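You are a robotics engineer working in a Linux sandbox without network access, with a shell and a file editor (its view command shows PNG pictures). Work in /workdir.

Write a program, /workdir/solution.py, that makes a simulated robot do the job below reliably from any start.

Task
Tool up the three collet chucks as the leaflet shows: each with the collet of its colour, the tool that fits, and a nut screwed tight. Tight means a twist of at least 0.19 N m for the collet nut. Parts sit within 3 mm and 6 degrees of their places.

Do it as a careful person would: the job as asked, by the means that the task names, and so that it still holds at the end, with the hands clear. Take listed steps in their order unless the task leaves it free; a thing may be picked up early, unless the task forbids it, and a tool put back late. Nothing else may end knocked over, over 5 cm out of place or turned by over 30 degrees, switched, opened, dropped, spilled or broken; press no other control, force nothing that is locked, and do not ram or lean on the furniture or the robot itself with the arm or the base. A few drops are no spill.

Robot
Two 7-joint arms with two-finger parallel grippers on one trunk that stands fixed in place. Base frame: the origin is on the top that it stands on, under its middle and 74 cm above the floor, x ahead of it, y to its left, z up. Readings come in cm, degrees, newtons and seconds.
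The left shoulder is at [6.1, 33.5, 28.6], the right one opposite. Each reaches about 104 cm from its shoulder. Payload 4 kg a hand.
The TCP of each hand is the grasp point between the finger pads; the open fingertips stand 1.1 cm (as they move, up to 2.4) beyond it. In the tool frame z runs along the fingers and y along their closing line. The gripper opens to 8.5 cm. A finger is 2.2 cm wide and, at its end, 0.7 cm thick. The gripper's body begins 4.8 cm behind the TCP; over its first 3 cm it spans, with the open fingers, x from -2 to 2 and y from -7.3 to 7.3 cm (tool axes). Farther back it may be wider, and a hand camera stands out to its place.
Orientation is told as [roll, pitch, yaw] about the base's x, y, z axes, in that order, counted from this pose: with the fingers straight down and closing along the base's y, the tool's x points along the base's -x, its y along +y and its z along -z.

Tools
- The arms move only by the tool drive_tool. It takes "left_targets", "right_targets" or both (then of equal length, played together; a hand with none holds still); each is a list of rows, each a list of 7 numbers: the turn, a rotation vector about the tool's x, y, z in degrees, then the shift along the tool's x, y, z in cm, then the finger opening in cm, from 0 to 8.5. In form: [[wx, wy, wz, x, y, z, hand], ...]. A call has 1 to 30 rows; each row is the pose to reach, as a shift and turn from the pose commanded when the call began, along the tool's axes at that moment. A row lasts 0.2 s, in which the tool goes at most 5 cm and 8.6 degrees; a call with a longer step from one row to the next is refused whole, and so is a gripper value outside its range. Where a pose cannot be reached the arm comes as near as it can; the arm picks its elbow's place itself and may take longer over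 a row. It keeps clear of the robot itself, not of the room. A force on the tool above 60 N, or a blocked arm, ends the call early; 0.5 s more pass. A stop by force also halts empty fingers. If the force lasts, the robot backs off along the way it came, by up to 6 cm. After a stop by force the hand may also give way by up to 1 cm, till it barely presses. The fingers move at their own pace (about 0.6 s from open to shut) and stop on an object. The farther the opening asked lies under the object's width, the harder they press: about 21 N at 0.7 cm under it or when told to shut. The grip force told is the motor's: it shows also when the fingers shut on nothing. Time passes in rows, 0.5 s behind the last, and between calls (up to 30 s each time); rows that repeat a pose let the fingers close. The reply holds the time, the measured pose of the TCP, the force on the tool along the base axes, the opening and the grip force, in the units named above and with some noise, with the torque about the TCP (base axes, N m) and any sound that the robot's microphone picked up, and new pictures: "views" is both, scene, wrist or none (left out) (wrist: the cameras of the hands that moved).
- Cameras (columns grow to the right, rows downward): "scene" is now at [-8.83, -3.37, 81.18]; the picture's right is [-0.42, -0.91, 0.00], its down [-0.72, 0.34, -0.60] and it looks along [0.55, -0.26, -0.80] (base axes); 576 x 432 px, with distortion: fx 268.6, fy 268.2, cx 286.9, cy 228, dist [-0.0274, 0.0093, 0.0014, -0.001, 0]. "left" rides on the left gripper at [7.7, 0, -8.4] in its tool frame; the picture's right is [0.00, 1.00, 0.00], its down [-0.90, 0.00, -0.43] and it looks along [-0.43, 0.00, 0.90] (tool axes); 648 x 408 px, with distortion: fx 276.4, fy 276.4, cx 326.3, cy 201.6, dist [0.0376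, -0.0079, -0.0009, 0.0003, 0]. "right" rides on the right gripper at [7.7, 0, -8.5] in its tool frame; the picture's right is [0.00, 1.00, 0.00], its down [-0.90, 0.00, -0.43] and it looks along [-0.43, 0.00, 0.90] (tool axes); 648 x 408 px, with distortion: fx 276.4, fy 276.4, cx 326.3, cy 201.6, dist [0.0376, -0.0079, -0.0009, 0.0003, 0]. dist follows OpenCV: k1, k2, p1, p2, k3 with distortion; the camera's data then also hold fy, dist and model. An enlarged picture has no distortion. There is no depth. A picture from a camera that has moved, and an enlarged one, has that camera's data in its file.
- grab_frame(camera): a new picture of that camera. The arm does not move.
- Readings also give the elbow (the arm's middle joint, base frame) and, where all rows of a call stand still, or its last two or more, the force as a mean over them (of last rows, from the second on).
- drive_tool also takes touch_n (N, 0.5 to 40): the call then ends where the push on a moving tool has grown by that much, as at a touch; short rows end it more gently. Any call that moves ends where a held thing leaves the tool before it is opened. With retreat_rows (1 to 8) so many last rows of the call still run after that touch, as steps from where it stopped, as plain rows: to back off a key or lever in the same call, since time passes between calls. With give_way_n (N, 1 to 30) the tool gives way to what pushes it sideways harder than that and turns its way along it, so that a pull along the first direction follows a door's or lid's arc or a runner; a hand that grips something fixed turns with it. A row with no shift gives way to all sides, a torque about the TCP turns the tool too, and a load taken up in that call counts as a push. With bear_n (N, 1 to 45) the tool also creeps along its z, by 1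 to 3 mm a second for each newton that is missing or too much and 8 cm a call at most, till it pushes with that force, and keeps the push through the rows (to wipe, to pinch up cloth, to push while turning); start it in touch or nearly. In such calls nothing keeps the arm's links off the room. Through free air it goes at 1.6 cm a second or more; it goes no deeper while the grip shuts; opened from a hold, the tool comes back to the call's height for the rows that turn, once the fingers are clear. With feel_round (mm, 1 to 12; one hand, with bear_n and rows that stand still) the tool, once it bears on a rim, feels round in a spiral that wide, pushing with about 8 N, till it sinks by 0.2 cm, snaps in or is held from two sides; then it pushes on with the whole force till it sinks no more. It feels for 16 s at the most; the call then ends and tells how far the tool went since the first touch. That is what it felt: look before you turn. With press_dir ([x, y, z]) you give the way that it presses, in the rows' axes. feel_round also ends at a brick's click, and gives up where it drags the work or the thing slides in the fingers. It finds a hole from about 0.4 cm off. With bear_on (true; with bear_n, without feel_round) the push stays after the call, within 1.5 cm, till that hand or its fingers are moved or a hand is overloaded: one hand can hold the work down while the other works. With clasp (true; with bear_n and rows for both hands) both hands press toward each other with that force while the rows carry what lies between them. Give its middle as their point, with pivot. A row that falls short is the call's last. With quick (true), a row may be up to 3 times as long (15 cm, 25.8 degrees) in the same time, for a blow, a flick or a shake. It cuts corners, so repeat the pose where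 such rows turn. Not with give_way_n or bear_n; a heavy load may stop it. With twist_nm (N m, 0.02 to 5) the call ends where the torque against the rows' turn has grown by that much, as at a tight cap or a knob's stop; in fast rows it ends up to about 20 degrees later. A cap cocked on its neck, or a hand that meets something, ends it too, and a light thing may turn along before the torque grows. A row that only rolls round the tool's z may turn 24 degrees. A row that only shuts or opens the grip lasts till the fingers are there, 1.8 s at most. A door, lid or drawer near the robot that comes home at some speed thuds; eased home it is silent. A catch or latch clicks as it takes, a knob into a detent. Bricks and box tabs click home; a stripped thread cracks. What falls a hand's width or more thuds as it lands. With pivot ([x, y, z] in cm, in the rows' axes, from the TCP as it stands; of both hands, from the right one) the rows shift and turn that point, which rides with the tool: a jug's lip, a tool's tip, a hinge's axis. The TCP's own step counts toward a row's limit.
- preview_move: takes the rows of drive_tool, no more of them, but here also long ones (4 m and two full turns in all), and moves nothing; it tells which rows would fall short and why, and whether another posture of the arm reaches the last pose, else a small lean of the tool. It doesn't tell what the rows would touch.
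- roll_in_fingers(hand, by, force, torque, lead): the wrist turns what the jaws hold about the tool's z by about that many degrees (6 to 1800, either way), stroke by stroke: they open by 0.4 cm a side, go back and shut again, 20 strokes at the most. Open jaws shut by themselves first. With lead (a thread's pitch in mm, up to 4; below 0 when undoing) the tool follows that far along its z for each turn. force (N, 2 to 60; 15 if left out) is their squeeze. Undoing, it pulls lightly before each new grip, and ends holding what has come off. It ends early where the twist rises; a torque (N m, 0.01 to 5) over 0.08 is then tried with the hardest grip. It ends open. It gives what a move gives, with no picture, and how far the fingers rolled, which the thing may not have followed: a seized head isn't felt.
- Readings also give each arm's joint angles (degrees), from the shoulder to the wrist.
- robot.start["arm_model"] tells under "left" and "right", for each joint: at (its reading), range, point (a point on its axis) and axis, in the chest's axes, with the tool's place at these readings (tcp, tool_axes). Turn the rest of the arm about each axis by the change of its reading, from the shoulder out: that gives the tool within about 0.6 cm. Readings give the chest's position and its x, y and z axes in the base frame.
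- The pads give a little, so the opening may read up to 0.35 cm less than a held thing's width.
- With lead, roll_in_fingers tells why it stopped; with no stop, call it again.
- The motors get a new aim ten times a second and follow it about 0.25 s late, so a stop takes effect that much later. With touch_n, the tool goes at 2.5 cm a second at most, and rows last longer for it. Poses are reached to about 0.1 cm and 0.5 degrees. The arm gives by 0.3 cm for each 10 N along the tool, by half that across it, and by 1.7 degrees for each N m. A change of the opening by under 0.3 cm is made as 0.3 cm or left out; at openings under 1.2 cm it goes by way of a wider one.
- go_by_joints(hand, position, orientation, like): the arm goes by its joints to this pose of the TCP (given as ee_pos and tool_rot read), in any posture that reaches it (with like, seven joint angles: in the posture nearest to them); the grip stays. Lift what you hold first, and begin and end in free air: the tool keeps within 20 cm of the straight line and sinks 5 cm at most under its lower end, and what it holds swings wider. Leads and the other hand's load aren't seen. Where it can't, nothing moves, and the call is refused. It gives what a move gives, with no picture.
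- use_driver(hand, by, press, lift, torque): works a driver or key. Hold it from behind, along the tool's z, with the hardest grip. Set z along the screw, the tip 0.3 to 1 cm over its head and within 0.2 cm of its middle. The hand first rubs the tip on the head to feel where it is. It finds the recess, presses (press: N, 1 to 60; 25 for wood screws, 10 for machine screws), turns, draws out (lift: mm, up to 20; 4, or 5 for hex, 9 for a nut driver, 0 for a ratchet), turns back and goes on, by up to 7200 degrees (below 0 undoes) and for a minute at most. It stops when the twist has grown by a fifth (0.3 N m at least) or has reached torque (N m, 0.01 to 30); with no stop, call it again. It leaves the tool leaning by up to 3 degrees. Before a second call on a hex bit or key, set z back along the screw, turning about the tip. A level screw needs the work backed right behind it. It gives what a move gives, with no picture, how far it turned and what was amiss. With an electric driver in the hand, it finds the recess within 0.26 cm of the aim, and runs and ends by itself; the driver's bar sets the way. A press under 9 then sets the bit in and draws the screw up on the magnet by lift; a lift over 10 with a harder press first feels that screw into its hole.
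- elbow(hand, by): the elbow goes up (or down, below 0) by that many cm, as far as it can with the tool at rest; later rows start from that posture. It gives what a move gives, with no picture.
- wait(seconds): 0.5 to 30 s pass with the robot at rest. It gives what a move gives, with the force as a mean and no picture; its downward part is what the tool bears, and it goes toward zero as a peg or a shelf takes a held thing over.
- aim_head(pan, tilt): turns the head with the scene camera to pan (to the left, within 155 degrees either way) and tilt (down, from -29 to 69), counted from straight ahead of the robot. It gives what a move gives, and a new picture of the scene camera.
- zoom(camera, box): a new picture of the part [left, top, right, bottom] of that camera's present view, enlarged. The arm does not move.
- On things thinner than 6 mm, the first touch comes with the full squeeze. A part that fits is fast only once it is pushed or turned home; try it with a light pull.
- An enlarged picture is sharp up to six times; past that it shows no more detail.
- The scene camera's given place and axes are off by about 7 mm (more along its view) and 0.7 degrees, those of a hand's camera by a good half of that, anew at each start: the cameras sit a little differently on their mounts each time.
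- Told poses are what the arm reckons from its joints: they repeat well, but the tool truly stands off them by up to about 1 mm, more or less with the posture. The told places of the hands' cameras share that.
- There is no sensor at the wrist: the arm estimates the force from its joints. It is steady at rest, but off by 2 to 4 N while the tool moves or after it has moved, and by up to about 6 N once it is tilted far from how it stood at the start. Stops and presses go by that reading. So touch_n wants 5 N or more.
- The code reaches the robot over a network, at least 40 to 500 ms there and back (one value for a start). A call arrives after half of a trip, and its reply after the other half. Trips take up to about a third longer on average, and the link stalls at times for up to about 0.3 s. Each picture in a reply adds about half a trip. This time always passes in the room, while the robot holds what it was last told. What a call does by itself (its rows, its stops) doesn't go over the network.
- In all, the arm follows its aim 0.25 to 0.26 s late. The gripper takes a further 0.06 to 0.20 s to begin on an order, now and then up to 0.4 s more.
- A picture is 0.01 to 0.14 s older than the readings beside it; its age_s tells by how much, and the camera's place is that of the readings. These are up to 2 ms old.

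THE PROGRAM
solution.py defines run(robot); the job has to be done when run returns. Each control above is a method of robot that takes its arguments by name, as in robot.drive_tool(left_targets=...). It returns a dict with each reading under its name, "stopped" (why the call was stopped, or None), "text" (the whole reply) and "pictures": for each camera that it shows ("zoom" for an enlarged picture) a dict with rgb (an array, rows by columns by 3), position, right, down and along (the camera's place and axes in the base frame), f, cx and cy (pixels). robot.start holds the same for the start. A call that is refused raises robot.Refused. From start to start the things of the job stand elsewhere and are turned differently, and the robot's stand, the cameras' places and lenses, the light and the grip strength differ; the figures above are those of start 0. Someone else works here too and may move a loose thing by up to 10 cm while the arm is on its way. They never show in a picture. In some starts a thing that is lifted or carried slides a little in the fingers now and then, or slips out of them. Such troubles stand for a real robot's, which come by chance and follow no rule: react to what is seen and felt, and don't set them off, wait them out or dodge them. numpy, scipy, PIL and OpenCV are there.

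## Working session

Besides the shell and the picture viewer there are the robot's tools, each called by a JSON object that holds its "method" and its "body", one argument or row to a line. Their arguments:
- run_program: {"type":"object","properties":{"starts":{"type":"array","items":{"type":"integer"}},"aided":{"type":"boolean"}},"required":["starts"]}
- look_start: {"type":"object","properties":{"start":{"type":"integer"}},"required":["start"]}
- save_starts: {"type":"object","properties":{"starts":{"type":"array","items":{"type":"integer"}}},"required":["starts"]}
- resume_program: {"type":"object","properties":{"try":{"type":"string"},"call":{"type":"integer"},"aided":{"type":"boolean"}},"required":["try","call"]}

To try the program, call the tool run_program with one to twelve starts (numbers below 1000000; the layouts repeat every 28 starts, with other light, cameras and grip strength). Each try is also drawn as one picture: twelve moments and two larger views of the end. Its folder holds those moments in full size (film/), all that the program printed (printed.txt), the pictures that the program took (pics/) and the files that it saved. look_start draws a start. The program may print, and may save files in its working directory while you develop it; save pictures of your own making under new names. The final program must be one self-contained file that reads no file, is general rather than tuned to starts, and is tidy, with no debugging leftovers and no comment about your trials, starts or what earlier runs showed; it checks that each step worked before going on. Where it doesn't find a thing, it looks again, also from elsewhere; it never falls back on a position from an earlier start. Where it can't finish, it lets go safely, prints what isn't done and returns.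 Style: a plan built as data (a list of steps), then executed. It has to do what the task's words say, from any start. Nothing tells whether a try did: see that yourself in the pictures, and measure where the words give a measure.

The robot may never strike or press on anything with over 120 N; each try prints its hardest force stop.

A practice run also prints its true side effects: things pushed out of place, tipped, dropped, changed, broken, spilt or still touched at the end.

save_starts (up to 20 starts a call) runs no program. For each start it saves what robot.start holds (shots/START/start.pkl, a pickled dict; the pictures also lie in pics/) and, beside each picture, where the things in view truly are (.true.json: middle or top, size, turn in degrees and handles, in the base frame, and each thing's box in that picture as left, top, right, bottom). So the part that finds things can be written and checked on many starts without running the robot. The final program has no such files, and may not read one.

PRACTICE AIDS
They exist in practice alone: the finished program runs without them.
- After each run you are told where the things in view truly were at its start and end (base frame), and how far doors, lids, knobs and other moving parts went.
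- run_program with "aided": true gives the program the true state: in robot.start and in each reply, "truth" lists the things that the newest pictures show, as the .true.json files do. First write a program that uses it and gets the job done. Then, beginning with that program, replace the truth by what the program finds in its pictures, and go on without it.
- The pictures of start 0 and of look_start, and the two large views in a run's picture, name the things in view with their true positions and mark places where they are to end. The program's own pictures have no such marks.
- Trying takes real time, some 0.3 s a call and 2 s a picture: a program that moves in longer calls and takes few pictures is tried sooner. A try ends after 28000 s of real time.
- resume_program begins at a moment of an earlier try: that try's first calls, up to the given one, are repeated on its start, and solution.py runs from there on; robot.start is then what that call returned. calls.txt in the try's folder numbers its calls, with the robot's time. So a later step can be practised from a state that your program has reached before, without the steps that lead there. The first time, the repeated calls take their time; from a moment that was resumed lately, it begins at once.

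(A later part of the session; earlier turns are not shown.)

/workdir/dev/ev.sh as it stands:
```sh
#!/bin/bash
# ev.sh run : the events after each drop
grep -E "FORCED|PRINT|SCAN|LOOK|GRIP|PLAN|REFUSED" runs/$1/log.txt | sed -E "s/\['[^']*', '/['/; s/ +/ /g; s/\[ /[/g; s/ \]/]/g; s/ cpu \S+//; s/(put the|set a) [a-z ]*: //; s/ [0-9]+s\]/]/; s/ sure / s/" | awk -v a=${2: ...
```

```bash
cd /workdir; sed -n 400,640p src/50_job.py; cat src/60_plan.py
```

```text
                picks.append(Pick(part, stations(arm, goals, costs, HOVER, hand_spheres(opening), solids), opening, True))
        return min((pick for pick in picks if pick.stations), key=lambda pick: pick.stations[0].cost, default=None)

    def look_again(self, arm, part):
        """Measure a loose part from above it. If it isn't there, it is forgotten and sought around."""
        view = self.rig.zoom(arm.side, part.points, 2.2)
        solids = self.hiders(arm.side, without=[part])
        if self.floor_under(part) > BLOCK_SIZE[2] + 1:
            place = min((chuck.place for chuck in self.world.chucks), key=lambda place: norm(place - part.middle))
            sure, seen = sitting(view, part.kind, place, solids)
        else:
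            sure, seen = settle(view, part.kind, part.pose, solids, 1.6)
            if sure < 0.85 or part.lies:
                sure, seen = surest([Guess(sure + 0.04, seen), recognise(view, part.kind, seen.mark, self.world, solids)])
        if sure > SURE - 0.1:
            part.pose = seen.pose
            return True
        self.forget(arm, part)
        return False

    def forget(self, arm, part):
        self.world.loose.remove(part)
        self.disproved.append(part)
        self.last_seen = part.middle
        self.scan(arm.side, [self.rig.look(arm.side)])

    def take(self, kind, chuck):
        """Pick up a loose part of this kind as the chuck needs it, if need be after moving it; returns the arm."""
        for _ in range(8):
            parts = self.locate(kind)
            direct = self.plan_pick(parts, lambda arm, held, solids: self.placings(arm, held, chuck, solids))
            pick = direct or self.plan_pick(parts, self.restings) or self.plan_pinch(parts)
            if not pick:
                self.disproved += parts
                self.world.loose = [part for part in self.world.loose if part not in parts]
                raise Trouble(f"the {kind.name} is out of reach")
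            arm = self.pick_up(pick)
            if arm and direct:
                return arm
            if arm:
                self.set_down(arm)
        raise Trouble(f"the {kind.name} could not be taken")

    def pick_up(self, pick):
        """Go over the part, look at it, and lift it if the plan still suits; returns the arm, or None."""
        station = self.travel(pick.stations, pick.opening)
        arm, part, planned = station.arm, pick.part, pick.part.pose
        if not self.look_again(arm, part):
            return None
        change = Pose(part.pose.place, turn_between(planned.axis, part.pose.axis) @ planned.rot)
        goal = change.then(planned.undone().then(station.goal))
        if (norm(goal.place - station.goal.place) > 1.2 or planned.axis @ part.pose.axis < np.cos(5 * DEG)
                or descent_gaps(goal[None], HOVER, arm.spheres, self.obstacles(arm)).min() < TOUCH_GAP / 2):
            return None
        arm.glide(goal.shifted(HOVER * UP))
        gripped = arm.glide(goal, TOUCH_N, step=0.5) and self.grip(arm, pick)
        self.last_seen = part.middle
        arm.rise(HOVER)
        return arm if gripped else None

    def grip(self, arm, pick):
        """With the open fingers round a part: see that it is still there, centre them on it and shut them."""
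        part, kind, view = pick.part, pick.part.kind, self.rig.zoom(arm.side, pick.part.points, 1.2)
        sure, seen = settle(view, kind, part.pose, self.hiders(arm.side, without=[part]), 0.6)
        if sure < 0.2:
            return False
        shift = (seen.mark - part.mark) * [1, 1, 0] * (sure > SURE)
        if norm(shift) > 0.15:
            arm.glide(arm.pose.shifted(shift), TOUCH_N, step=0.2)
        arm.fingers(0)
        if arm.width < 0.3 or not pick.rough and abs(arm.width - kind.grip_width + 0.1) > 0.4:
            arm.fingers(pick.opening)
            return False
        held = Part(kind, arm.pose.undone().then(part.pose.shifted(shift)))
        if not pick.rough:  # The fingers have centred it and set it square.
            rot = turn_about(LEFT, np.arctan2(held.pose.axis[0], held.pose.axis[2]))
            held.pose = Pose(held.grip * [1, 0, 1] - kind.grip_height * rot[:, 2], rot)
        arm.held = held
        self.world.loose.remove(part)
        return True

    # ---------------------------------------------------------------------- putting it in a chuck

    def measure_held(self, arm, chuck):
        """Measure how the part sits in the fingers, against the chuck; the head helps where the hand is tilted."""
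        views = []
        for camera in [arm.side] + ["scene"] * int(slant(-arm.pose.axis) > 25 * DEG):
            view = self.rig.zoom(camera, np.vstack([arm.load.points, chuck.place + FLANGE.points]), 0.8)
            place = self.find_chuck(camera, view, chuck, 0.6)
            if place is not None:
                view.anchor(chuck.place, place)
            if place is not None or camera != "scene":
                views.append(view)
        sure, part = in_fingers(views, arm.load, arm.pose, Solids(self.world.hulls()))
        if sure > 0.3:
            arm.held = Part(part.kind, arm.pose.undone().then(part.pose))

    def align(self, arm, chuck, foot):
        """Bring the held part upright, with its foot to that place over the chuck."""
        for _ in range(6):
            self.measure_held(arm, chuck)
            pose = arm.load.pose
            straight = slant(pose.axis) < 1.2 * DEG
            wanted = Pose(foot, pose.rot if straight else turn_between(pose.axis, UP) @ pose.rot)
            off = foot - pose.place
            if straight and norm(off[:2]) < arm.held.kind.play and abs(off[2]) < 0.3:
                return
            if slant(pose.axis) > 8 * DEG:
                self.approach(arm, chuck)
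            else:
                arm.glide(wanted.then(arm.held.pose.undone()), step=0.4)

    def approach(self, arm, chuck):
        options = self.placings(arm, arm.held, chuck, self.obstacles(arm))
        if not options:
            raise Trouble(f"the {arm.held.kind.name} has to be set down and taken in another way")
        self.travel(options)

    def insert(self, arm, chuck):
        """Lower the held part into the chuck. If it meets a rim, try aside along the line that is seen worst."""
        kind = arm.held.kind
        self.approach(arm, chuck)
        for aside in (0, 0, 0.15, -0.15, 0.3, -0.3):
            self.align(arm, chuck, chuck.at(chuck.top + 0.6) + aside * np.cross(arm.pose.rot[:, 1], UP))
            depth = min(arm.load.pose.place[2] - kind.rest - 0.05,
                        lowest_fingertip(arm.pose, kind.grip_width) - kind.floor - 0.2)
            goal = arm.pose.shifted(-depth * UP)
            arm.glide(goal, TOUCH_N, step=0.2)
            if arm.pose.place[2] - goal.place[2] < (0.25 if kind is NUT else 0.4 * depth):
                return self.release(arm)
            arm.glide(goal.shifted(depth * UP), step=0.5)
        raise Trouble(f"the {kind.name} does not go into the {chuck.colour} chuck")

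    def release(self, arm):
        part, arm.held = arm.load, None
        self.last_seen = part.middle
        arm.fingers(wider(arm.width))
        arm.rise(HOVER - 2)
        return part

    def examine(self, arm, chuck, height):
        """The chuck's last part as it is seen now, or None. If it seems above that height, the head looks too."""
        kinds = [chuck.parts[-1].kind]
        part = self.inspect(arm.side, chuck, kinds)
        if part and part.pose.place[2] < height + 0.2:
            return part
        self.park()
        return self.inspect("scene", chuck, kinds) or part

    def put(self, colour, kind):
        """Put a part into the chuck of that colour and see that it sits there."""
        chuck = self.chuck(colour)
        seated = Part(kind, Pose(chuck.at(kind.rest)))
        for part in self.locate(kind):
            if norm(part.mark - seated.mark) < 0.3:
                self.world.loose.remove(part)
                return chuck.parts.append(seated)
        arm = self.take(kind, chuck)
        self.insert(arm, chuck)
        chuck.parts.append(seated)
        part = self.examine(arm, chuck, kind.rest)
        if part is None or part.pose.place[2] > kind.rest + 0.3:
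            chuck.parts.pop()
            self.world.loose += [part] if part else []
            raise Trouble(f"the {kind.name} is not seated in the {colour} chuck")

    # ------------------------------------------------------------------------------- screwing

    def screwings(self, arm, chuck):
        """Stations over a nut, dearer where the elbow's swing with the strokes brings it near something."""
        solids, spheres = self.obstacles(arm), hand_spheres(wider(NUT.grip_width))
        for station in stations(arm, *grasps(chuck.parts[-1], YAWS, 0, NUT.floor), HOVER, spheres, solids):
            postures, gaps = np.tile(station.posture, (2, 1)), []
            for angle in np.arange(0, 100, 10) * DEG:
                rolled = station.goal.then(Pose(np.zeros((2, 3)), turn_about(UP, [angle, -angle])))
                postures = arm.chain.follow(postures, rolled)[0]
                gaps.append(arm.chain.link_gaps(postures, spheres, solids).min(0))
            yield station._replace(cost=station.cost + 0.3 * np.sum(np.maximum(10 - np.min(gaps, 0), 0))
                                   + abs(station.posture[6]))

    def screw(self, colour):
        """Screw the nut down till the twist is reached, and see that it is down."""
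        chuck = self.chuck(colour)
        if chuck.parts[-1].kind is not NUT:
            self.put(colour, NUT)
        options = cheapest(station for arm in self.arms for station in self.screwings(arm, chuck))
        station = self.travel(options, wider(NUT.grip_width))
        arm = station.arm
        place = self.find_chuck(arm.side, self.rig.zoom(arm.side, chuck.place + FLANGE.points, 1.5), chuck, 0.6)
        goal = station.goal if place is None else station.goal.shifted(place - chuck.place)
        arm.glide(goal.shifted(HOVER * UP))
        if not arm.glide(goal, TOUCH_N, step=0.5):
            arm.rise(HOVER)
            raise Trouble(f"the fingers met something over the {colour} chuck")
        arm.glide(goal)
        for _ in range(4):
            stopped = self.rig.call("roll_in_fingers", hand=arm.side, by=1800, force=20, torque=TIGHTEN_NM,
                                    lead=THREAD_LEAD_MM)["stopped"]
            if stopped:
                break
        arm.fingers(wider(NUT.grip_width))
        arm.rise(HOVER - 2)
        nut = self.examine(arm, chuck, NUT_SEAT)
        if nut is None or nut.pose.place[2] > NUT.rest - 0.2 and not stopped:
            chuck.parts.pop()
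            self.world.loose += [nut] if nut else []
            raise Trouble(f"the nut has not caught the thread of the {colour} chuck")
        chuck.parts[-1] = Part(NUT, Pose(chuck.at(nut.pose.place[2])))
        if "twist" not in str(stopped) or nut.pose.place[2] > NUT_SEAT + 0.3:
            raise Trouble(f"the nut of the {colour} chuck is not down and tight")

    # ------------------------------------------------------------------------------- recovering

    def set_down(self, arm):
        """Set the held part down on a free spot, or else on what is right under it."""
        try:
            arm.glide(self.travel(self.restings(arm, arm.held, self.obstacles(arm))).goal, TOUCH_N, step=0.4)
        except Slipped:
            raise
        except Trouble:
            for _ in range(8):
                if not arm.glide(arm.pose.shifted(-8 * UP), TOUCH_N, step=0.5):
                    break
        self.world.loose.append(self.release(arm))

    def recover(self):
        """Leave the hands empty after something went wrong."""
        for arm in self.arms:
            try:
                if arm.held:
                    self.set_down(arm)
            except Trouble as trouble:
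                print(f"emptying the {arm.side} hand: {trouble}")
            if not arm.parked:
                self.last_seen = arm.pose.place


# --------------------------------------------------------------------------------- the plan

# A step is left out if an earlier step of one of the groups that it needs could not be done.
Step = namedtuple("Step", "text group needs action arguments")


def bench_step(text, action, *arguments):
    return Step(text, "bench", {"bench"}, action, arguments)


def chuck_step(text, action, colour, *arguments):
    return Step(text, colour, {"bench", colour}, action, (colour, *arguments))


PLAN = [
    bench_step("map the bench", Job.map_bench),
    *(bench_step(f"calibrate the {side} camera", Job.calibrate, side) for side in ("left", "right")),
    bench_step("measure the fixtures", Job.measure_fixtures),
    bench_step("find the parts", Job.survey),
    *(chuck_step(f"put the {kinds[colour].name} into the {colour} chuck", Job.put, colour, kinds[colour])
      for kinds in (COLLETS, TOOLS) for colour in COLLETS),
    *(step for colour in COLLETS for step in (
        chuck_step(f"set a nut on the {colour} chuck", Job.put, colour, NUT),
        chuck_step(f"screw the nut of the {colour} chuck tight", Job.screw, colour))),
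]
PLAN_END = Step("take the hands away", "end", set(), Job.park, ())
TRIES = 4
ROUNDS = 3


def carry_out(job, step):
    for _ in range(TRIES):
        try:
            step.action(job, *step.arguments)
            return True
        except Trouble as trouble:
            print(f"{step.text}: {trouble}")
            job.recover()
    return False


def run(robot):
    """Go through the plan, and again through what is left: by then what was in the way may have been used."""
    job, left = Job(robot), PLAN
    for _ in range(ROUNDS):
        steps, left = left, []
        for step in steps:
            if any(earlier.group in step.needs for earlier in left) or not carry_out(job, step):
                left.append(step)
    if not carry_out(job, PLAN_END):
        left.append(PLAN_END)
    print("Not done: " + "; ".join(step.text for step in left) if left else "All three chucks are tooled up.")
```

```bash
cd /workdir; cat dev/hook.py; ls runs | tail -12; grep -E "REFUSED" runs/021_start16/log.txt | head -3 | cut -c1-600
```

```text
# ===== development hook =====
import pickle, time, traceback, os
np.set_printoptions(precision=2, suppress=True, linewidth=200)
_log = open('log.txt', 'w'); _S = {'n': 0, 'pic': 0, 'truth': [], 'job': None}
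def log(*a): print('[%d %.0fs]' % (_S['n'], _S['job'].rig.reading['t'] if _S['job'] else 0), *a, file=_log, flush=True)
_call = Rig.call
def _c(self, control, **k):
    _S['n'] += 1
    if _S['n'] > CAP: raise RuntimeError('call cap')
    try: r = _call(self, control, **k)
    except Trouble as t: _S['n'] -= 1; log('REFUSED', t, {a: np.round(b, 0) if a != 'hand' else b for a, b in k.items() if a in ('hand', 'position', 'orientation', 'like')}); raise
    if r.get('truth') is not None: _S['truth'] = r['truth']
    if r.get('pictures'):
        _S['last'] = list(r['pictures'].values())[0]
        for m in _S['pics']: m.append((k, _S['last']))
    for t in r.get('truth') or []:
        key = t['name'] if 'nut' not in t['name'] else tuple(np.round(t['centre']))
        _S['all'][key] = dict(t, n=_S['n'])
    side = k.get('hand') or next((s for s in ('left', 'right') if s + '_targets' in k), None)
    ex = [x for x in r['text'].split('\n') if not x.startswith(('left_', 'right_', 'chest', 'head pan', 't:', 'right joints allow', 'left joints allow', 'stopped: None'))]
    if side:
        log('  ', control[:5], side[0], r[side + '_ee_pos'], r[side + '_tool_rot'], 'w', r[side + '_gripper_width'], 'F', r[side + '_force'], 'T', r[side + '_ft_torque'][2], 'q', np.round(r[side + '_joint angles']).astype(int), ex or '')
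    for arm in self.arms:
        if arm.held and side and _S['truth']:
            t = tru(arm.held.kind, arm.load.middle)
            if t: log('  INHAND', t['name'], 'true-believed', arm.pose.rot.T @ (t['centre'] - arm.load.middle), 'dz %.2f' % (t['centre'][2] - arm.load.middle[2]), 'tilt', t['tilt'], 'vs %.0f' % (slant(arm.load.pose.axis) / DEG))
    return r
_gl = Arm.glide
def _g(self, goal, *a, **k):
    p0 = self.pose; r = _gl(self, goal, *a, **k)
    if r: log('  GL', self.side[0], goal.place - p0.place, self.pose.place - goal.place, turn_vector(self.pose.rot @ goal.rot.T) / DEG)
    return r
Arm.glide = _g
Rig.call = _c
def tru(kind, near):
    m = [t for t in _S['truth'] if t['name'].endswith(kind.name)]
    return min(m, key=lambda t: norm(np.array(t['centre']) - near)) if m else None
def vs(part):
    t = tru(part.kind, part.middle)
    return '%s %s sl%.1f' % (part.kind.name, part.middle, slant(part.pose.axis) / DEG) + (' ERR %s tilt %s' % (part.middle - t['centre'], t['tilt']) if t else '')
def overlay(tag, view, items, keep=None):
    im = np.ascontiguousarray(view.rgb[..., ::-1].astype(np.uint8))
    for outs, pose in items:
        for o in outs:
            for p in trace(view, o, pose, Solids([BENCH_TOP]), 0.15)[1]: cv2.circle(im, tuple(int(x * 16) for x in p), 12, (255, 0, 255), -1, cv2.LINE_AA, 4)
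    cv2.imwrite('o%03d_%s.jpg' % (_S['n'], tag), im)
    if KEEP: pickle.dump(dict(pic=_S['last'], items=[(p.place, p.rot) for _, p in items], truth=_S['truth'], errs=_S['job'].rig.mount_errors, read={k: v for k, v in _S['job'].rig.reading.items() if k not in ('pictures', 'text', 'arm_model')}, keep=keep), open('k%03d_%s.pkl' % (_S['n'], tag), 'wb'))
_zoom = Rig.zoom
def _z(self, *a):
    _S['view'] = _zoom(self, *a); return _S['view']
Rig.zoom = _z
def after(name, f):
    g = getattr(Job, name)
    def w(self, *a, **k):
        t0 = time.process_time(); r = g(self, *a, **k); _S['cpu'] = time.process_time() - t0; f(self, r, *a, **k); return r
    w.__name__ = name; setattr(Job, name, w)
    for i, s in enumerate(PLAN):
        if s.action is g: PLAN[i] = s._replace(action=w)
after('calibrate', lambda j, r, side: log('CAL', side, {k: np.append(v[:3], v[3:] / DEG) for k, v in j.rig.mount_errors.items()}, 'block', j.world.block.place, heading(j.world.block.rot[:, 0]) / DEG, [c.colour for c in j.world.chucks], 'leaflet', j.world.leaflet.to_world([0, LEAFLET_DEPTH / 2, 0]), 'wall', j.world.wall(), len(j.sightings)))
after('survey', lambda j, r: log('SURVEY', [(p.kind.name, p.middle.round(1).tolist(), round(slant(p.pose.axis) / DEG)) for p in j.world.loose], 'missing', [k.name for k in j.missing()]))
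for _n in ('plan_pick', 'plan_pinch'): after(_n, lambda j, r, *a: r and log('PLAN', vs(r[0]), r[1][0].arm.side, 'ROUGH %.1f' % r.opening if r.rough else '', 'cost %.1f tilt %.0f cpu %.1f' % (r[1][0].cost, slant(-r[1][0].goal.axis) / DEG, _S['cpu'])))
after('travel', lambda j, r, *a: log('AT cost %.1f cpu %.1f' % (r.cost, _S['cpu'])))
def _la(j, r, arm, part): log('LOOK', r, vs(part), 'sure %.2f' % _S.get('sure', 0)); overlay('look', _S['view'], [(part.look.outlines, part.pose)], part.kind.name)
after('look_again', _la)
def _mh(j, r, arm, *a):
    view = _S['view']
    p = Part(arm.held.kind, arm.pose.then(arm.held.pose)); log('HELD', vs(p), 'in hand', arm.held.pose.place, arm.held.pose.axis, 'sure %.2f' % _S.get('sure', 0)); overlay('held', view, [(p.kind.outlines, p.pose)], p.kind.name)
after('measure_held', _mh)
after('find_chuck', lambda j, r, cam, view, chuck, reach: log('CHUCK', cam, chuck.colour, r))
def _in(j, r, cam, chuck, kinds): log('INSPECT', cam, chuck.colour, r and vs(r), 'sure %.2f' % _S.get('sure', 0)); overlay('insp', _S['view'], [(r.kind.outlines, r.pose)] if r else [], (r.kind if r else kinds[0]).name)
after('inspect', _in)
def _gr(j, r, arm, pick): part = pick.part; log('GRIP', r, vs(part), 'sure %.2f' % _S.get('sure', 0), arm.held and arm.held.pose.place); overlay('grip', _S['view'], [(part.look.outlines, part.pose)], part.kind.name)
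after('grip', _gr)
after('scan', lambda j, r, cam, views: log('SCAN', cam, [vs(p) for p in j.world.loose if cam != 'scene' or _S['n'] > 40][-2:], 'missing', [k.name for k in j.missing()], 'cpu %.1f' % _S['cpu']))
def _sure(name):
    g = globals()[name]
    def w(*a, **k):
        r = g(*a, **k); _S['sure'] = r.sure; return r
    globals()[name] = w
for _n in ('surest', 'settle'): _sure(_n)
_init = Job.__init__
def _i(self, robot): _init(self, robot); _S['job'] = self
Job.__init__ = _i
_carry = carry_out
def carry_out(job, step):
    i = [s.text for s in PLAN + [PLAN_END]].index(step.text)
    if i > LAST or i < FIRST: return True
    log('STEP', i, step.text)
    ok = _carry(job, step)
    if EXTRA and i == LAST: EXTRA(job)
    return ok
_print = print
def print(*a, **k):
    if 'file' not in k: log('PRINT', *a)
    _print(*a, **k)
_run = run
def run(robot):
    t0 = time.process_time()
    try: _run(robot)
    except Exception: log(traceback.format_exc()); _print(traceback.format_exc()[-900:])
    log('END cpu %.0f' % (time.process_time() - t0))
def _P(p): return None if p is None else (p.place, p.rot)
def _Q(p): return p and (p.kind.name, _P(p.pose))
def state(j):
    w, g = j.world, j.rig
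    return dict(poses={n: _P(getattr(w, n)) for n in ('bench', 'block', 'stand', 'leaflet')}, size=w.bench_size, doubt=w.doubt,
        chucks=[(c.colour, c.place, [_Q(p) for p in c.parts]) for c in w.chucks], loose=[_Q(p) for p in w.loose], disproved=[_Q(p) for p in j.disproved], last_seen=j.last_seen,
        read={k: v for k, v in g.reading.items() if k not in ('pictures', 'text', 'arm_model', 'truth')}, held=[_Q(a.held) for a in j.arms], parked=[a.parked for a in j.arms], opening=[a.opening for a in j.arms], mast=g.mast, head=g.head, errs=dict(g.mount_errors),
        scene={k: v for k, v in g.wide['scene'].items() if k != 'rgb'})
_S['pics'] = []
_vi = View.__init__
def _v(self, picture, e): _vi(self, picture, e); self.raw = picture
View.__init__ = _v
def case(name):
    g = getattr(Job, name)
    def w(self, *a, **k):
        st = state(self); n = _S['n']; mine = []; _S['pics'].append(mine); tr = list(_S['truth'])
        a_ = [x.part if isinstance(x, Pick) else x for x in a]
        args = [('arm', x.side) if isinstance(x, Arm) else ('part', _Q(x), x in self.world.loose and self.world.loose.index(x)) if isinstance(x, Part) else ('chuck', x.colour) if isinstance(x, Chuck) else ('view', x.raw) if isinstance(x, View) else ('views', [v.raw for v in x]) if isinstance(x, list) and x and isinstance(x[0], View) else ('kinds', [q.name for q in x]) if isinstance(x, list) else ('raw', x) for x in a_]
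        try: return g(self, *a, **k)
        finally:
            _S['pics'].remove(mine) if _S['pics'][-1] is not mine else _S['pics'].pop()
            if CASES: pickle.dump(dict(state=st, args=args, pics=mine, truth=list(_S['all'].values()), now=_S['truth']), open('c%03d_%s.pkl' % (n, name), 'wb'))
    w.__name__ = name; setattr(Job, name, w)
for _n in ('scan', 'look_again', 'grip', 'inspect', 'measure_held'): case(_n)
_S['all'] = {}
CASES, FIRST = True, 0
KEEP, LAST, EXTRA, CAP, DROP, DROP2 = False, 99, None, 700, 0, 0
after('measure_fixtures', lambda j, r: log('FIX stand', j.world.stand.place, heading(j.world.stand.rot[:, 0]) / DEG))
_rng = np.random.default_rng(int(time.time() * 1000) % 100000); _dropped = []
def _drop(job, arm, far):
    key = (arm.held.kind, sum(len(c.parts) for c in job.world.chucks))
    if key in _dropped: return
    _dropped.append(key); log('FORCED DROP', arm.held.kind.name)
    d = _rng.uniform(-1, 1, 2) * far
    arm.glide(Pose(arm.pose.place + [*d, 0], turn(_rng.normal(0, 5, 3) * DEG) @ arm.pose.rot))
    arm.fingers(arm.held.kind.grip_width + 1); arm.fingers(0); arm.check_grip()
_take = Job.take
def _t(self, kind, chuck):
    arm = _take(self, kind, chuck)
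    if _rng.random() < DROP: _drop(self, arm, 1.5)
    return arm
Job.take = _t
_align = Job.align
def _a(self, arm, chuck, foot):
    if _rng.random() < DROP2 and arm.load.pose.place[2] > foot[2] + 1: _drop(self, arm, 3)
    return _align(self, arm, chuck, foot)
Job.align = _a


_KN = {k.name: k for k in KINDS}
def _Pp(p): return p and Pose(*p)
def _Qq(q): return q and Part(_KN[q[0]], Pose(*q[1]))
def restore(job, st):
    w, g = job.world, job.rig
    for n, p in st['poses'].items(): setattr(w, n, _Pp(p))
    w.bench_size, w.doubt = st['size'], st['doubt']; w.chucks = [Chuck(c, p, [_Qq(q) for q in ps]) for c, p, ps in st['chucks']]
    w.loose = [_Qq(q) for q in st['loose']]; job.disproved = [_Qq(q) for q in st['disproved']]; job.last_seen = st['last_seen']
    g.reading = st['read']; g.mast, g.head, g.mount_errors = st['mast'], st['head'], st['errs']; g.wide['scene'] = dict(g.wide['scene'], **st['scene'])
    for a, h, p, o in zip(job.arms, st['held'], st['parked'], st['opening']): a.held, a.parked, a.opening = _Qq(h), p, o
    return job
def RESUME(*cases):
    """cases: (run/cNNN, first step, last step[, function]); the one whose readings fit the resumed moment is used."""
    import glob
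    def _i2(self, robot):
        global FIRST, LAST
        sts = [pickle.load(open(glob.glob('/workdir/runs/' + c[0] + '*.pkl')[0], 'rb'))['state'] for c in cases]
        k = int(np.argmin([sum(norm(np.subtract(st['read'][s + '_ee_pos'], robot.start[s + '_ee_pos'])) for s in ('left', 'right')) + abs(st['read']['t'] - robot.start['t']) for st in sts]))
        class R: pass
        r = R(); r.start = pickle.load(open('/workdir/shots/%d/start.pkl' % (int(cases[k][0].split('start')[1].split('/')[0]) % 28), 'rb'))
        _init(self, r); self.rig.robot = robot; _S['job'] = self
        restore(self, sts[k]); FIRST, LAST = cases[k][1:3]; log('RESUMED', cases[k][0])
        if len(cases[k]) > 3: cases[k][3](self)
    Job.__init__ = _i2
017_start17
018_start14
019_start16
020_start21
021_start14
021_start16
021_start18
021_start21
021_start22
021_start24
021_start26
021_start27
[104 199s] REFUSED go_by_joints was refused: it found no way there; nothing moved {'hand': 'left', 'position': array([ 10., -26.,  10.]), 'orientation': array([  -0.,  -30., -137.]), 'like': array([ 73.,  43.,  -0.,  93., -45.,  39., -81.])}
[105 201s] REFUSED go_by_joints was refused: it found no way there; nothing moved {'hand': 'left', 'position': array([ 10., -26.,  10.]), 'orientation': array([  -0.,  -30., -137.]), 'like': array([ 73.,  43.,  -0.,  93., -45.,  39., -81.])}
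[106 203s] REFUSED go_by_joints was refused: it found no way there; nothing moved {'hand': 'left', 'position': array([ 10., -26.,  10.]), 'orientation': array([  -0.,  -30., -137.]), 'like': array([ 73.,  43.,  -0.,  93., -45.,  39., -81.])}
```

```bash
cd /workdir; W=150 dev/ev.sh 021_start14 415 692 | head -70
```

```text
[415] PLAN edge finder [24.54 -7.31 3.9] sl0.0 ERR [0.04 -0.31 0.] tilt 0 right cost 2.1 tilt 0
[421] LOOK True edge finder [24.67 -7.05 3.9] sl0.0 ERR [0.17 -0.05 0.] tilt 0 s0.88
[425] GRIP True edge finder [24.67 -7.05 3.9] sl0.0 ERR [0.17 -0.05 0.] tilt 0 s0.89 [0.04 -0. 6.98]
[426] PRINT the edge finder slipped out of the fingers
[440] SCAN scene ['edge finder [25.1 -7.63 3.9] sl0.0 ERR [0.2 -0.43 0.] tilt 10'] missing []
[440] PLAN edge finder [25.1 -7.63 3.9] sl0.0 ERR [0.2 -0.43 0.] tilt 10 right cost 2.1 tilt 0
[449] SCAN right ['nut [88.01 -11.18 1.] sl0.0 ERR [0.01 0.02 0.] tilt 0'] missing ['edge finder']
[449] LOOK False edge finder [25.1 -7.63 3.9] sl0.0 ERR [0.2 -0.43 0.] tilt 10 s0.10
[467] SCAN scene ['edge finder [5.4 -2.96 0.64] sl87.7 ERR [-19.5 4.24 -3.26] tilt 10'] missing []
[467] PLAN edge finder [5.4 -2.96 0.64] sl87.7 ERR [-19.5 4.24 -3.26] tilt 10 left ROUGH 2.4 cost 11.4 tilt 22
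[473] SCAN left ['nut [88.01 -11.18 1.] sl0.0 ERR [0.01 0.02 0.] tilt 0'] missing ['edge finder']
[473] LOOK False edge finder [5.4 -2.96 0.64] sl87.7 ERR [-19.5 4.24 -3.26] tilt 10 s0.00
[479] SCAN left ['nut [88.01 -11.18 1.] sl0.0 ERR [0.01 0.02 0.] tilt 0'] missing ['edge finder']
[485] SCAN left ['nut [88.01 -11.18 1.] sl0.0 ERR [0.01 0.02 0.] tilt 0'] missing ['edge finder']
[493] SCAN right ['nut [88.01 -11.18 1.] sl0.0 ERR [0.01 0.02 0.] tilt 0'] missing ['edge finder']
[496] SCAN right ['nut [88.01 -11.18 1.] sl0.0 ERR [0.01 0.02 0.] tilt 0'] missing ['edge finder']
[503] SCAN left ['nut [88.01 -11.18 1.] sl0.0 ERR [0.01 0.02 0.] tilt 0'] missing ['edge finder']
[506] SCAN right ['nut [88.01 -11.18 1.] sl0.0 ERR [0.01 0.02 0.] tilt 0'] missing ['edge finder']
[508] SCAN right ['edge finder [25.74 -7.72 3.9] sl0.0 ERR [0.84 -0.52 0.] tilt 10'] missing []
[508] PLAN edge finder [25.74 -7.72 3.9] sl0.0 ERR [0.84 -0.52 0.] tilt 10 right cost 1.6 tilt 0
[515] SCAN right ['nut [88.01 -11.18 1.] sl0.0 ERR [0.01 0.02 0.] tilt 0'] missing ['edge finder']
[515] LOOK False edge finder [25.74 -7.72 3.9] sl0.0 ERR [0.84 -0.52 0.] tilt 10 s0.16
[522] SCAN right ['nut [88.01 -11.18 1.] sl0.0 ERR [0.01 0.02 0.] tilt 0'] missing ['edge finder']
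[528] SCAN right ['nut [88.01 -11.18 1.] sl0.0 ERR [0.01 0.02 0.] tilt 0'] missing ['edge finder']
[534] SCAN right ['nut [88.01 -11.18 1.] sl0.0 ERR [0.01 0.02 0.] tilt 0'] missing ['edge finder']
[540] SCAN right ['nut [88.01 -11.18 1.] sl0.0 ERR [0.01 0.02 0.] tilt 0'] missing ['edge finder']
[546] SCAN left ['nut [88.01 -11.18 1.] sl0.0 ERR [0.01 0.02 0.] tilt 0'] missing ['edge finder']
[549] SCAN left ['nut [88.01 -11.18 1.] sl0.0 ERR [0.01 0.02 0.] tilt 0'] missing ['edge finder']
[553] SCAN right ['nut [88.01 -11.18 1.] sl0.0 ERR [0.01 0.02 0.] tilt 0'] missing ['edge finder']
[558] SCAN left ['nut [88.01 -11.18 1.] sl0.0 ERR [0.01 0.02 0.] tilt 0'] missing ['edge finder']
[565] SCAN right ['nut [88.01 -11.18 1.] sl0.0 ERR [0.01 0.02 0.] tilt 0'] missing ['edge finder']
[568] SCAN left ['nut [88.01 -11.18 1.] sl0.0 ERR [0.01 0.02 0.] tilt 0'] missing ['edge finder']
[573] SCAN right ['nut [88.01 -11.18 1.] sl0.0 ERR [0.01 0.02 0.] tilt 0'] missing ['edge finder']
[590] SCAN scene ['nut [88.01 -11.18 1.] sl0.0 ERR [0.01 0.02 0.] tilt 0'] missing ['edge finder']
[602] SCAN scene ['edge finder [25.1 -7.64 3.9] sl0.0 ERR [0.2 -0.44 0.] tilt 10'] missing []
[602] PLAN edge finder [25.1 -7.64 3.9] sl0.0 ERR [0.2 -0.44 0.] tilt 10 right cost 2.1 tilt 0
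[608] SCAN right ['nut [88.01 -11.18 1.] sl0.0 ERR [0.01 0.02 0.] tilt 0'] missing ['edge finder']
[608] LOOK False edge finder [25.1 -7.64 3.9] sl0.0 ERR [0.2 -0.44 0.] tilt 10 s0.32
[626] SCAN scene ['nut [88.01 -11.18 1.] sl0.0 ERR [0.01 0.02 0.] tilt 0'] missing ['edge finder']
[633] SCAN right ['nut [88.01 -11.18 1.] sl0.0 ERR [0.01 0.02 0.] tilt 0'] missing ['edge finder']
[639] SCAN right ['nut [88.01 -11.18 1.] sl0.0 ERR [0.01 0.02 0.] tilt 0'] missing ['edge finder']
[645] SCAN right ['nut [88.01 -11.18 1.] sl0.0 ERR [0.01 0.02 0.] tilt 0'] missing ['edge finder']
[648] SCAN right ['nut [88.01 -11.18 1.] sl0.0 ERR [0.01 0.02 0.] tilt 0'] missing ['edge finder']
[650] SCAN right ['nut [88.01 -11.18 1.] sl0.0 ERR [0.01 0.02 0.] tilt 0'] missing ['edge finder']
[656] SCAN left ['nut [88.01 -11.18 1.] sl0.0 ERR [0.01 0.02 0.] tilt 0'] missing ['edge finder']
[658] SCAN left ['edge finder [25.11 -7.6 3.9] sl0.0 ERR [0.21 -0.4 0.] tilt 10'] missing []
[658] PLAN edge finder [25.11 -7.6 3.9] sl0.0 ERR [0.21 -0.4 0.] tilt 10 right cost 2.1 tilt 0
[663] LOOK True edge finder [24.8 -7.09 5.3] sl0.0 ERR [-0.1 0.11 1.4] tilt 10 s0.46
[663] PLAN edge finder [24.8 -7.09 5.3] sl0.0 ERR [-0.1 0.11 1.4] tilt 10 right cost 1.0 tilt 0
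[665] LOOK True edge finder [24.8 -7.07 5.3] sl0.0 ERR [-0.1 0.13 1.4] tilt 10 s0.53
[669] GRIP True edge finder [24.8 -7.07 5.3] sl0.0 ERR [-0.1 0.23 1.4] tilt 10 s0.43 [-0.03 -0. 7.04]
[692] PLAN nut [68.59 -23.64 1.] sl0.0 ERR [0.19 -0.04 0.] tilt 0 right cost 1.6 tilt 0
```

```bash
cd /workdir; cat src/30_world.py
```

```text
# ------------------------------------------------------------------------ what is on the bench

@dataclass(eq=False)
class Part:
    kind: Kind
    pose: Pose

    @property
    def points(self):
        return self.pose.to_world(rings(*self.kind.profile, count=12))

    @property
    def middle(self):
        return self.pose.to_world([0, 0, self.kind.length / 2])

    @property
    def look(self):
        """Its kind as that shows in this attitude."""
        return self.pose.axis[2] < -0.95 and self.kind.upturned or self.kind

    @property
    def mark(self):
        return self.pose.to_world([0, 0, self.look.mark_height])

    @property
    def grip(self):
        return self.pose.to_world([0, 0, self.kind.grip_height])

    @property
    def lies(self):
        return abs(self.pose.axis[2]) < 0.95


Guess = namedtuple("Guess", "sure part")


@dataclass(eq=False)
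class Chuck:
    colour: str
    place: np.ndarray
    parts: list = field(default_factory=list)

    @property
    def top(self):
        return max([RIM_HEIGHT] + [part.points[:, 2].max() for part in self.parts])

    def at(self, z):
        return np.append(self.place[:2], z)


def within(pose, size, places, margin=0.0):
    return np.all(np.abs(pose.to_local(places)[..., :2]) <= size[:2] / 2 + margin, -1)


def fit_fixture(view, pose, corners, solids):
    return fit([view], [Outline(corners, "plain")], pose, [1, 1, 0, 0, 0, 0.05], solids, 1.5)[0]


class World:
    """The bench and the things on it, as last seen."""

    def __init__(self):
        self.bench = self.bench_size = self.block = self.stand = self.leaflet = None
        self.chucks, self.loose = [], []
        self.doubt = 3.0  # how far what the head camera tells may be off

    def map_fixtures(self, view, robot):
        """Find the bench, the tool stand and the leaflet in a picture of the whole bench; returns the block's pose."""
        xs, ys = np.arange(-30, 130, 1.5), np.arange(-90, 90, 1.5)
        places = grid(xs, ys, [0])
        pixels = view.project(places)
        green = ((view.sample("is bench", pixels) > 0.5) & view.shows(pixels)).reshape(len(xs), -1)
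        green = ndimage.binary_opening(green, np.ones((3, 3)))
        labels = ndimage.label(green)[0]
        top = (green & (np.bincount(labels.ravel())[labels] > 150)).ravel()
        if not top.any():
            raise Trouble("the bench is not in view")
        middle, size, angle = cv2.minAreaRect(places[top, :2].astype(np.float32))
        self.bench, self.bench_size = upright(*middle, 0, angle * DEG), np.array(size)
        covered = ndimage.binary_dilation(~green, iterations=2).ravel()
        places = places[within(self.bench, self.bench_size, places, -2) & covered]

        def matched(name, template, places, facing=None):
            score, pose = match_template(view, template, places, facing)
            if score < 0.55:
                raise Trouble(f"the {name} is not in view")
            return pose

        block = matched("block", BLOCK_TEMPLATE, places)
        free = ~within(block, BLOCK_SIZE, places, 4) & ~robot.hide(view.pose.place, places + UP)
        stand = matched("tool stand", STAND_TEMPLATE, places[free])
        leaflet = matched("leaflet", LEAFLET_TEMPLATE, places, block.place)
        self.stand = fit_fixture(view, stand, box_corners(STAND_SIZE), robot)
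        self.leaflet = fit_fixture(view, leaflet, LEAFLET_SHAPE, robot)
        return block

    def place_block(self, block):
        self.block = block
        for chuck, place in zip(self.chucks, block.to_world(CHUCK_ROW)):
            chuck.place = place

    def wall(self):
        """A wall is taken to rise from that edge of the bench to which the leaflet turns its back."""
        sides = [(sign * self.bench.rot[:, i], self.bench_size[i] / 2) for i in (0, 1) for sign in (1, -1)]
        outward, half = max(sides, key=lambda side: side[0] @ self.leaflet.rot[:, 1] - side[1] / 100)
        return np.array([[*-outward, outward @ self.bench.place + half + 1.5 - self.doubt]])

    def hulls(self, without=(), cautious=False):
        """The hulls of all things but the ones named; cautious ones allow for the head camera's error."""
        doubt = self.doubt if cautious else 0.0
        things = [("bench", BENCH_TOP), ("wall", self.wall()),
                  ("leaflet", hull(self.leaflet.to_world(LEAFLET_SHAPE), doubt)),
                  ("stand", hull(self.stand.to_world(box_corners(STAND_SIZE)))),
                  ("block", hull(self.block.to_world(box_corners(BLOCK_SIZE))))]
        things += [(chuck, hull(chuck.place + rings(*profile, count=12)))
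                   for chuck in self.chucks for profile in (FLANGE_PROFILE, NOSE_PROFILE)]
        things += [(part, hull(part.points)) for part in self.loose + sum((c.parts for c in self.chucks), [])]
        return [planes for thing, planes in things if thing not in without]

    def surface(self, places):
        """The height of the top on which a thing at these places would rest."""
        return np.select([within(self.block, BLOCK_SIZE, places), within(self.stand, STAND_SIZE, places)],
                         [BLOCK_SIZE[2], STAND_SIZE[2]], 0.0)

    def cells(self, step, margin=0.0):
        """Places all over the bench, in rows."""
        x, y = (np.arange(-half, half, step) for half in self.bench_size / 2 + margin)
        places = self.bench.to_world(grid(x, y, [0]))
        places[:, 2] = self.surface(places)
        return places.reshape(len(x), len(y), 3)


BENCH_TOP = np.array([[0.0, 0, 1, 0]])


def patches(view, kind, colour, world, solids):
    """The middles of the patches of a colour that may belong to a part, at the height of its mark when it stands."""
    step = 0.3
    places = world.cells(step, margin=3)
    places[..., 2] = np.maximum(places[..., 2] + 1, kind.mark_height)
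    pixels = view.project(places)
    marked = view.shows(pixels) & (view.pixels_per_cm(places) > 5) & (view.sample("is " + colour, pixels) > 0.5)
    marked[marked] = ~solids.hide(view.pose.place, places[marked])
    labels = ndimage.label(marked, np.ones((3, 3)))[0]
    middles = []
    for number, box in enumerate(ndimage.find_objects(labels), 1):
        patch = ndimage.binary_fill_holes(labels[box] == number)
        if 0.3 < patch.sum() * step ** 2 / kind.radius ** 2 < 25:
            depth = ndimage.distance_transform_edt(np.pad(patch, 1))[1:-1, 1:-1]
            middles.append(np.average(places[box][patch], 0, depth[patch] ** 3))
    return middles


def resting_poses(view, kind, spot, world, fallen):
    """The ways in which a part may stand, and may have fallen, if its mark is seen at that spot."""
    lying = [(yaw, kind.lying) for yaw in np.arange(0, 360, 15) * DEG]
    for yaw, lean in [(0, 0)] + (lying + [(0, np.pi)]) * fallen:
        rot = turn_about(UP, yaw) @ turn_about(LEFT, lean)
        mark = Part(kind, Pose(np.zeros(3), rot)).mark
        for floor in (0, STAND_HOLE_FLOOR, STAND_SIZE[2], BLOCK_SIZE[2]):
            foot_height = floor - np.min(rings(*kind.profile, count=4) @ rot[2])
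            pose = Pose(view.at_height(spot, foot_height + mark[2]) - mark, rot)
            middle = Part(kind, pose).middle
            surface = world.surface(middle)
            in_hole = (floor, surface, lean) == (STAND_HOLE_FLOOR, STAND_SIZE[2], 0) and kind is not NUT
            resting = floor == surface and (fallen or kind.stands)
            if (in_hole or resting) and within(world.bench, world.bench_size, middle):
                yield pose


def propped_poses(view, kind, spot, world):
    """The ways in which a part may lean on an edge of the stand or the block, if its mark is seen at that spot."""
    radii, along = kind.fine_profile.T
    yaw, lean = grid(np.arange(0, 360, 15) * DEG, np.arange(30, 151, 7.5) * DEG).T
    rot = turn_about(UP, yaw) @ turn_about(LEFT, lean)
    underside = np.c_[radii, 0 * along, along - kind.mark_height] @ inverse(rot)
    poses = {}
    for height in np.arange(0.5, BLOCK_SIZE[2] + 2, 0.2):
        mark = view.at_height(spot, height)
        surface = world.surface(mark + underside)
        gap = height + underside[..., 2] - surface
        touching = gap < 0.25
        first, last = np.argmax(touching, 1), len(along) - 1 - np.argmax(touching[:, ::-1], 1)
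        steps = np.any(touching & (surface > 0), 1) & np.any(touching & (surface == 0), 1)
        for i in np.flatnonzero(steps & (gap.min(1) > -0.2) & (first < 0.7 * len(along)) & (last > 0.4 * len(along))):
            poses[i] = Pose(mark - kind.mark_height * rot[i, :, 2], rot[i])
    return list(poses.values())


def judged(view, kind, solids, pose, found, visible):
    """How sure it is that a fitted part is there, by its edges and by its colour, which ends at them."""
    part = Part(kind, pose)
    _, pixels, normals = trace(view, part.look.outlines[0], pose, solids)
    scale = normals * view.pixels_per_cm(part.middle)
    inside, outside = (view.sample("is " + part.look.mark, pixels + depth * scale) for depth in (-0.2, 0.35))
    coloured = min(found[0], 0.2 * len(pixels) + 2 * np.sum(inside - outside)) / max(visible[0], 25)
    lacking = visible[1:].sum() * ramp(found[1:].sum() / max(visible[1:].sum(), 1), 0.75, 0.1)
    if part.look is not kind:  # Pale rings are common; the foot of a collet is one with a bore of the right size.
        coloured *= np.interp(found[1] / max(visible[1], 15), [0.3, 0.7], [0.3, 1])
    return Guess(coloured * (1 - lacking / max(visible.sum(), 1)), part)


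def surest(guesses):
    return max(guesses, key=lambda guess: guess.sure, default=Guess(0.0, None))


def apart(guesses):
    """The guesses from the surest on, without those that overlap a surer one."""
    kept = []
    for guess in sorted(guesses, key=lambda guess: -guess.sure):
        part = guess.part
        if all(norm(part.mark - other.mark) > 0.9 * (part.kind.radius + other.kind.radius) for _, other in kept):
            kept.append(guess)
    return kept


def best_scored(slides, count):
    return [pose for score, pose in sorted(slides, key=lambda slid: -slid[0])[:count] if score > 0.5]


def settle(view, kind, pose, solids, reach):
    """Fit a resting part that is within reach of that pose; one that lies may be propped up on something."""
    part = Part(kind, pose)
    turns = turn_about(UP, np.arange(-9, 10, 3) * DEG if part.lies else [0])
    outlines = part.look.outlines
    slides = [slide([view], outlines, Pose(part.mark + rot @ (pose.place - part.mark), rot @ pose.rot),
                    level_shifts(reach), solids) for rot in turns]
    pose = max(slides, key=lambda slid: slid[0])[1]
    spread = [1, 1, 0.1, 0.06, 0.06, 0.2] if part.lies else [1, 1, 0, 0, 0, 0]
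    return judged(view, kind, solids, *fit([view], outlines, pose, spread, solids))


def recognise(view, kind, spot, world, solids, fallen=True):
    """The best guess at a part of this kind that stands, or may have fallen, at that spot."""
    poses = [*resting_poses(view, kind, spot, world, fallen), *(propped_poses(view, kind, spot, world) if fallen else [])]
    slides = [slide([view], Part(kind, pose).look.outlines, pose, level_shifts(kind.radius, 0.2), solids, gap=0.2)
              for pose in poses]
    guesses = [settle(view, kind, pose, solids, 0.25) for pose in best_scored(slides, 4)]
    return surest(Guess(sure - 0.015 * rank, part) for rank, (sure, part) in enumerate(guesses)
                  if solids.distances(part.mark).min() > 0.45 * kind.radius)


def sitting(view, kind, place, solids):
    """The best guess at a part of this kind that sits, at whatever height, on the upright axis through place."""
    slides = [slide([view], kind.outlines, upright(*place[:2], height), np.outer([-0.1, 0, 0.1], UP), solids)
              for height in np.arange(NUT_SEAT if kind is NUT else kind.rest, kind.rest + 2.5, 0.3)]
    spread = [0.05, 0.05, 0.3, 0.01, 0.01, 0]
    return surest(judged(view, kind, solids, *fit([view], kind.outlines, pose, spread, solids, 0.2))
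                  for pose in best_scored(slides, 1))


def in_fingers(views, part, hand, solids):
    """The best guess at a held part, which may have slid or swung between the fingers since it was at that pose."""
    kind, pose = part.kind, part.pose
    closing, grip = hand.rot[:, 1], np.array([0, 0, kind.grip_height])
    # One camera can't tell a swing or a shift along its line of sight well; two can.
    widest, side, deep = (15, 0.1, 0.04) if len(views) == 1 else (45, 0.6, 0.15)
    shifts = np.outer(np.arange(-side, side + 0.01, 0.1), np.cross(closing, UP))
    slides = []
    for swing, drop in product(np.arange(-widest, widest + 1, 5) * DEG, np.arange(-0.8, 1.7, 0.2)):
        rot = turn_about(closing, swing) @ pose.rot
        slid = Pose(pose.to_world(grip) - drop * UP - rot @ grip, rot)
        score, slid = slide(views, kind.outlines, slid, shifts, solids)
        slides.append((score - 3 * abs(swing), slid))
    guesses = []
    for start, bonus in zip([pose] + best_scored(slides, 1), (0.06, 0)):
        spread = [0.08, 0.1, deep, 0.01, 0.01, 0]
        fitted, found, visible = fit(views, kind.outlines, start, spread, solids, axes=hand.rot)
        guesses.append(Guess(found.sum() / max(visible.sum(), 25) + bonus, Part(kind, fitted)))
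    return surest(guesses)
```

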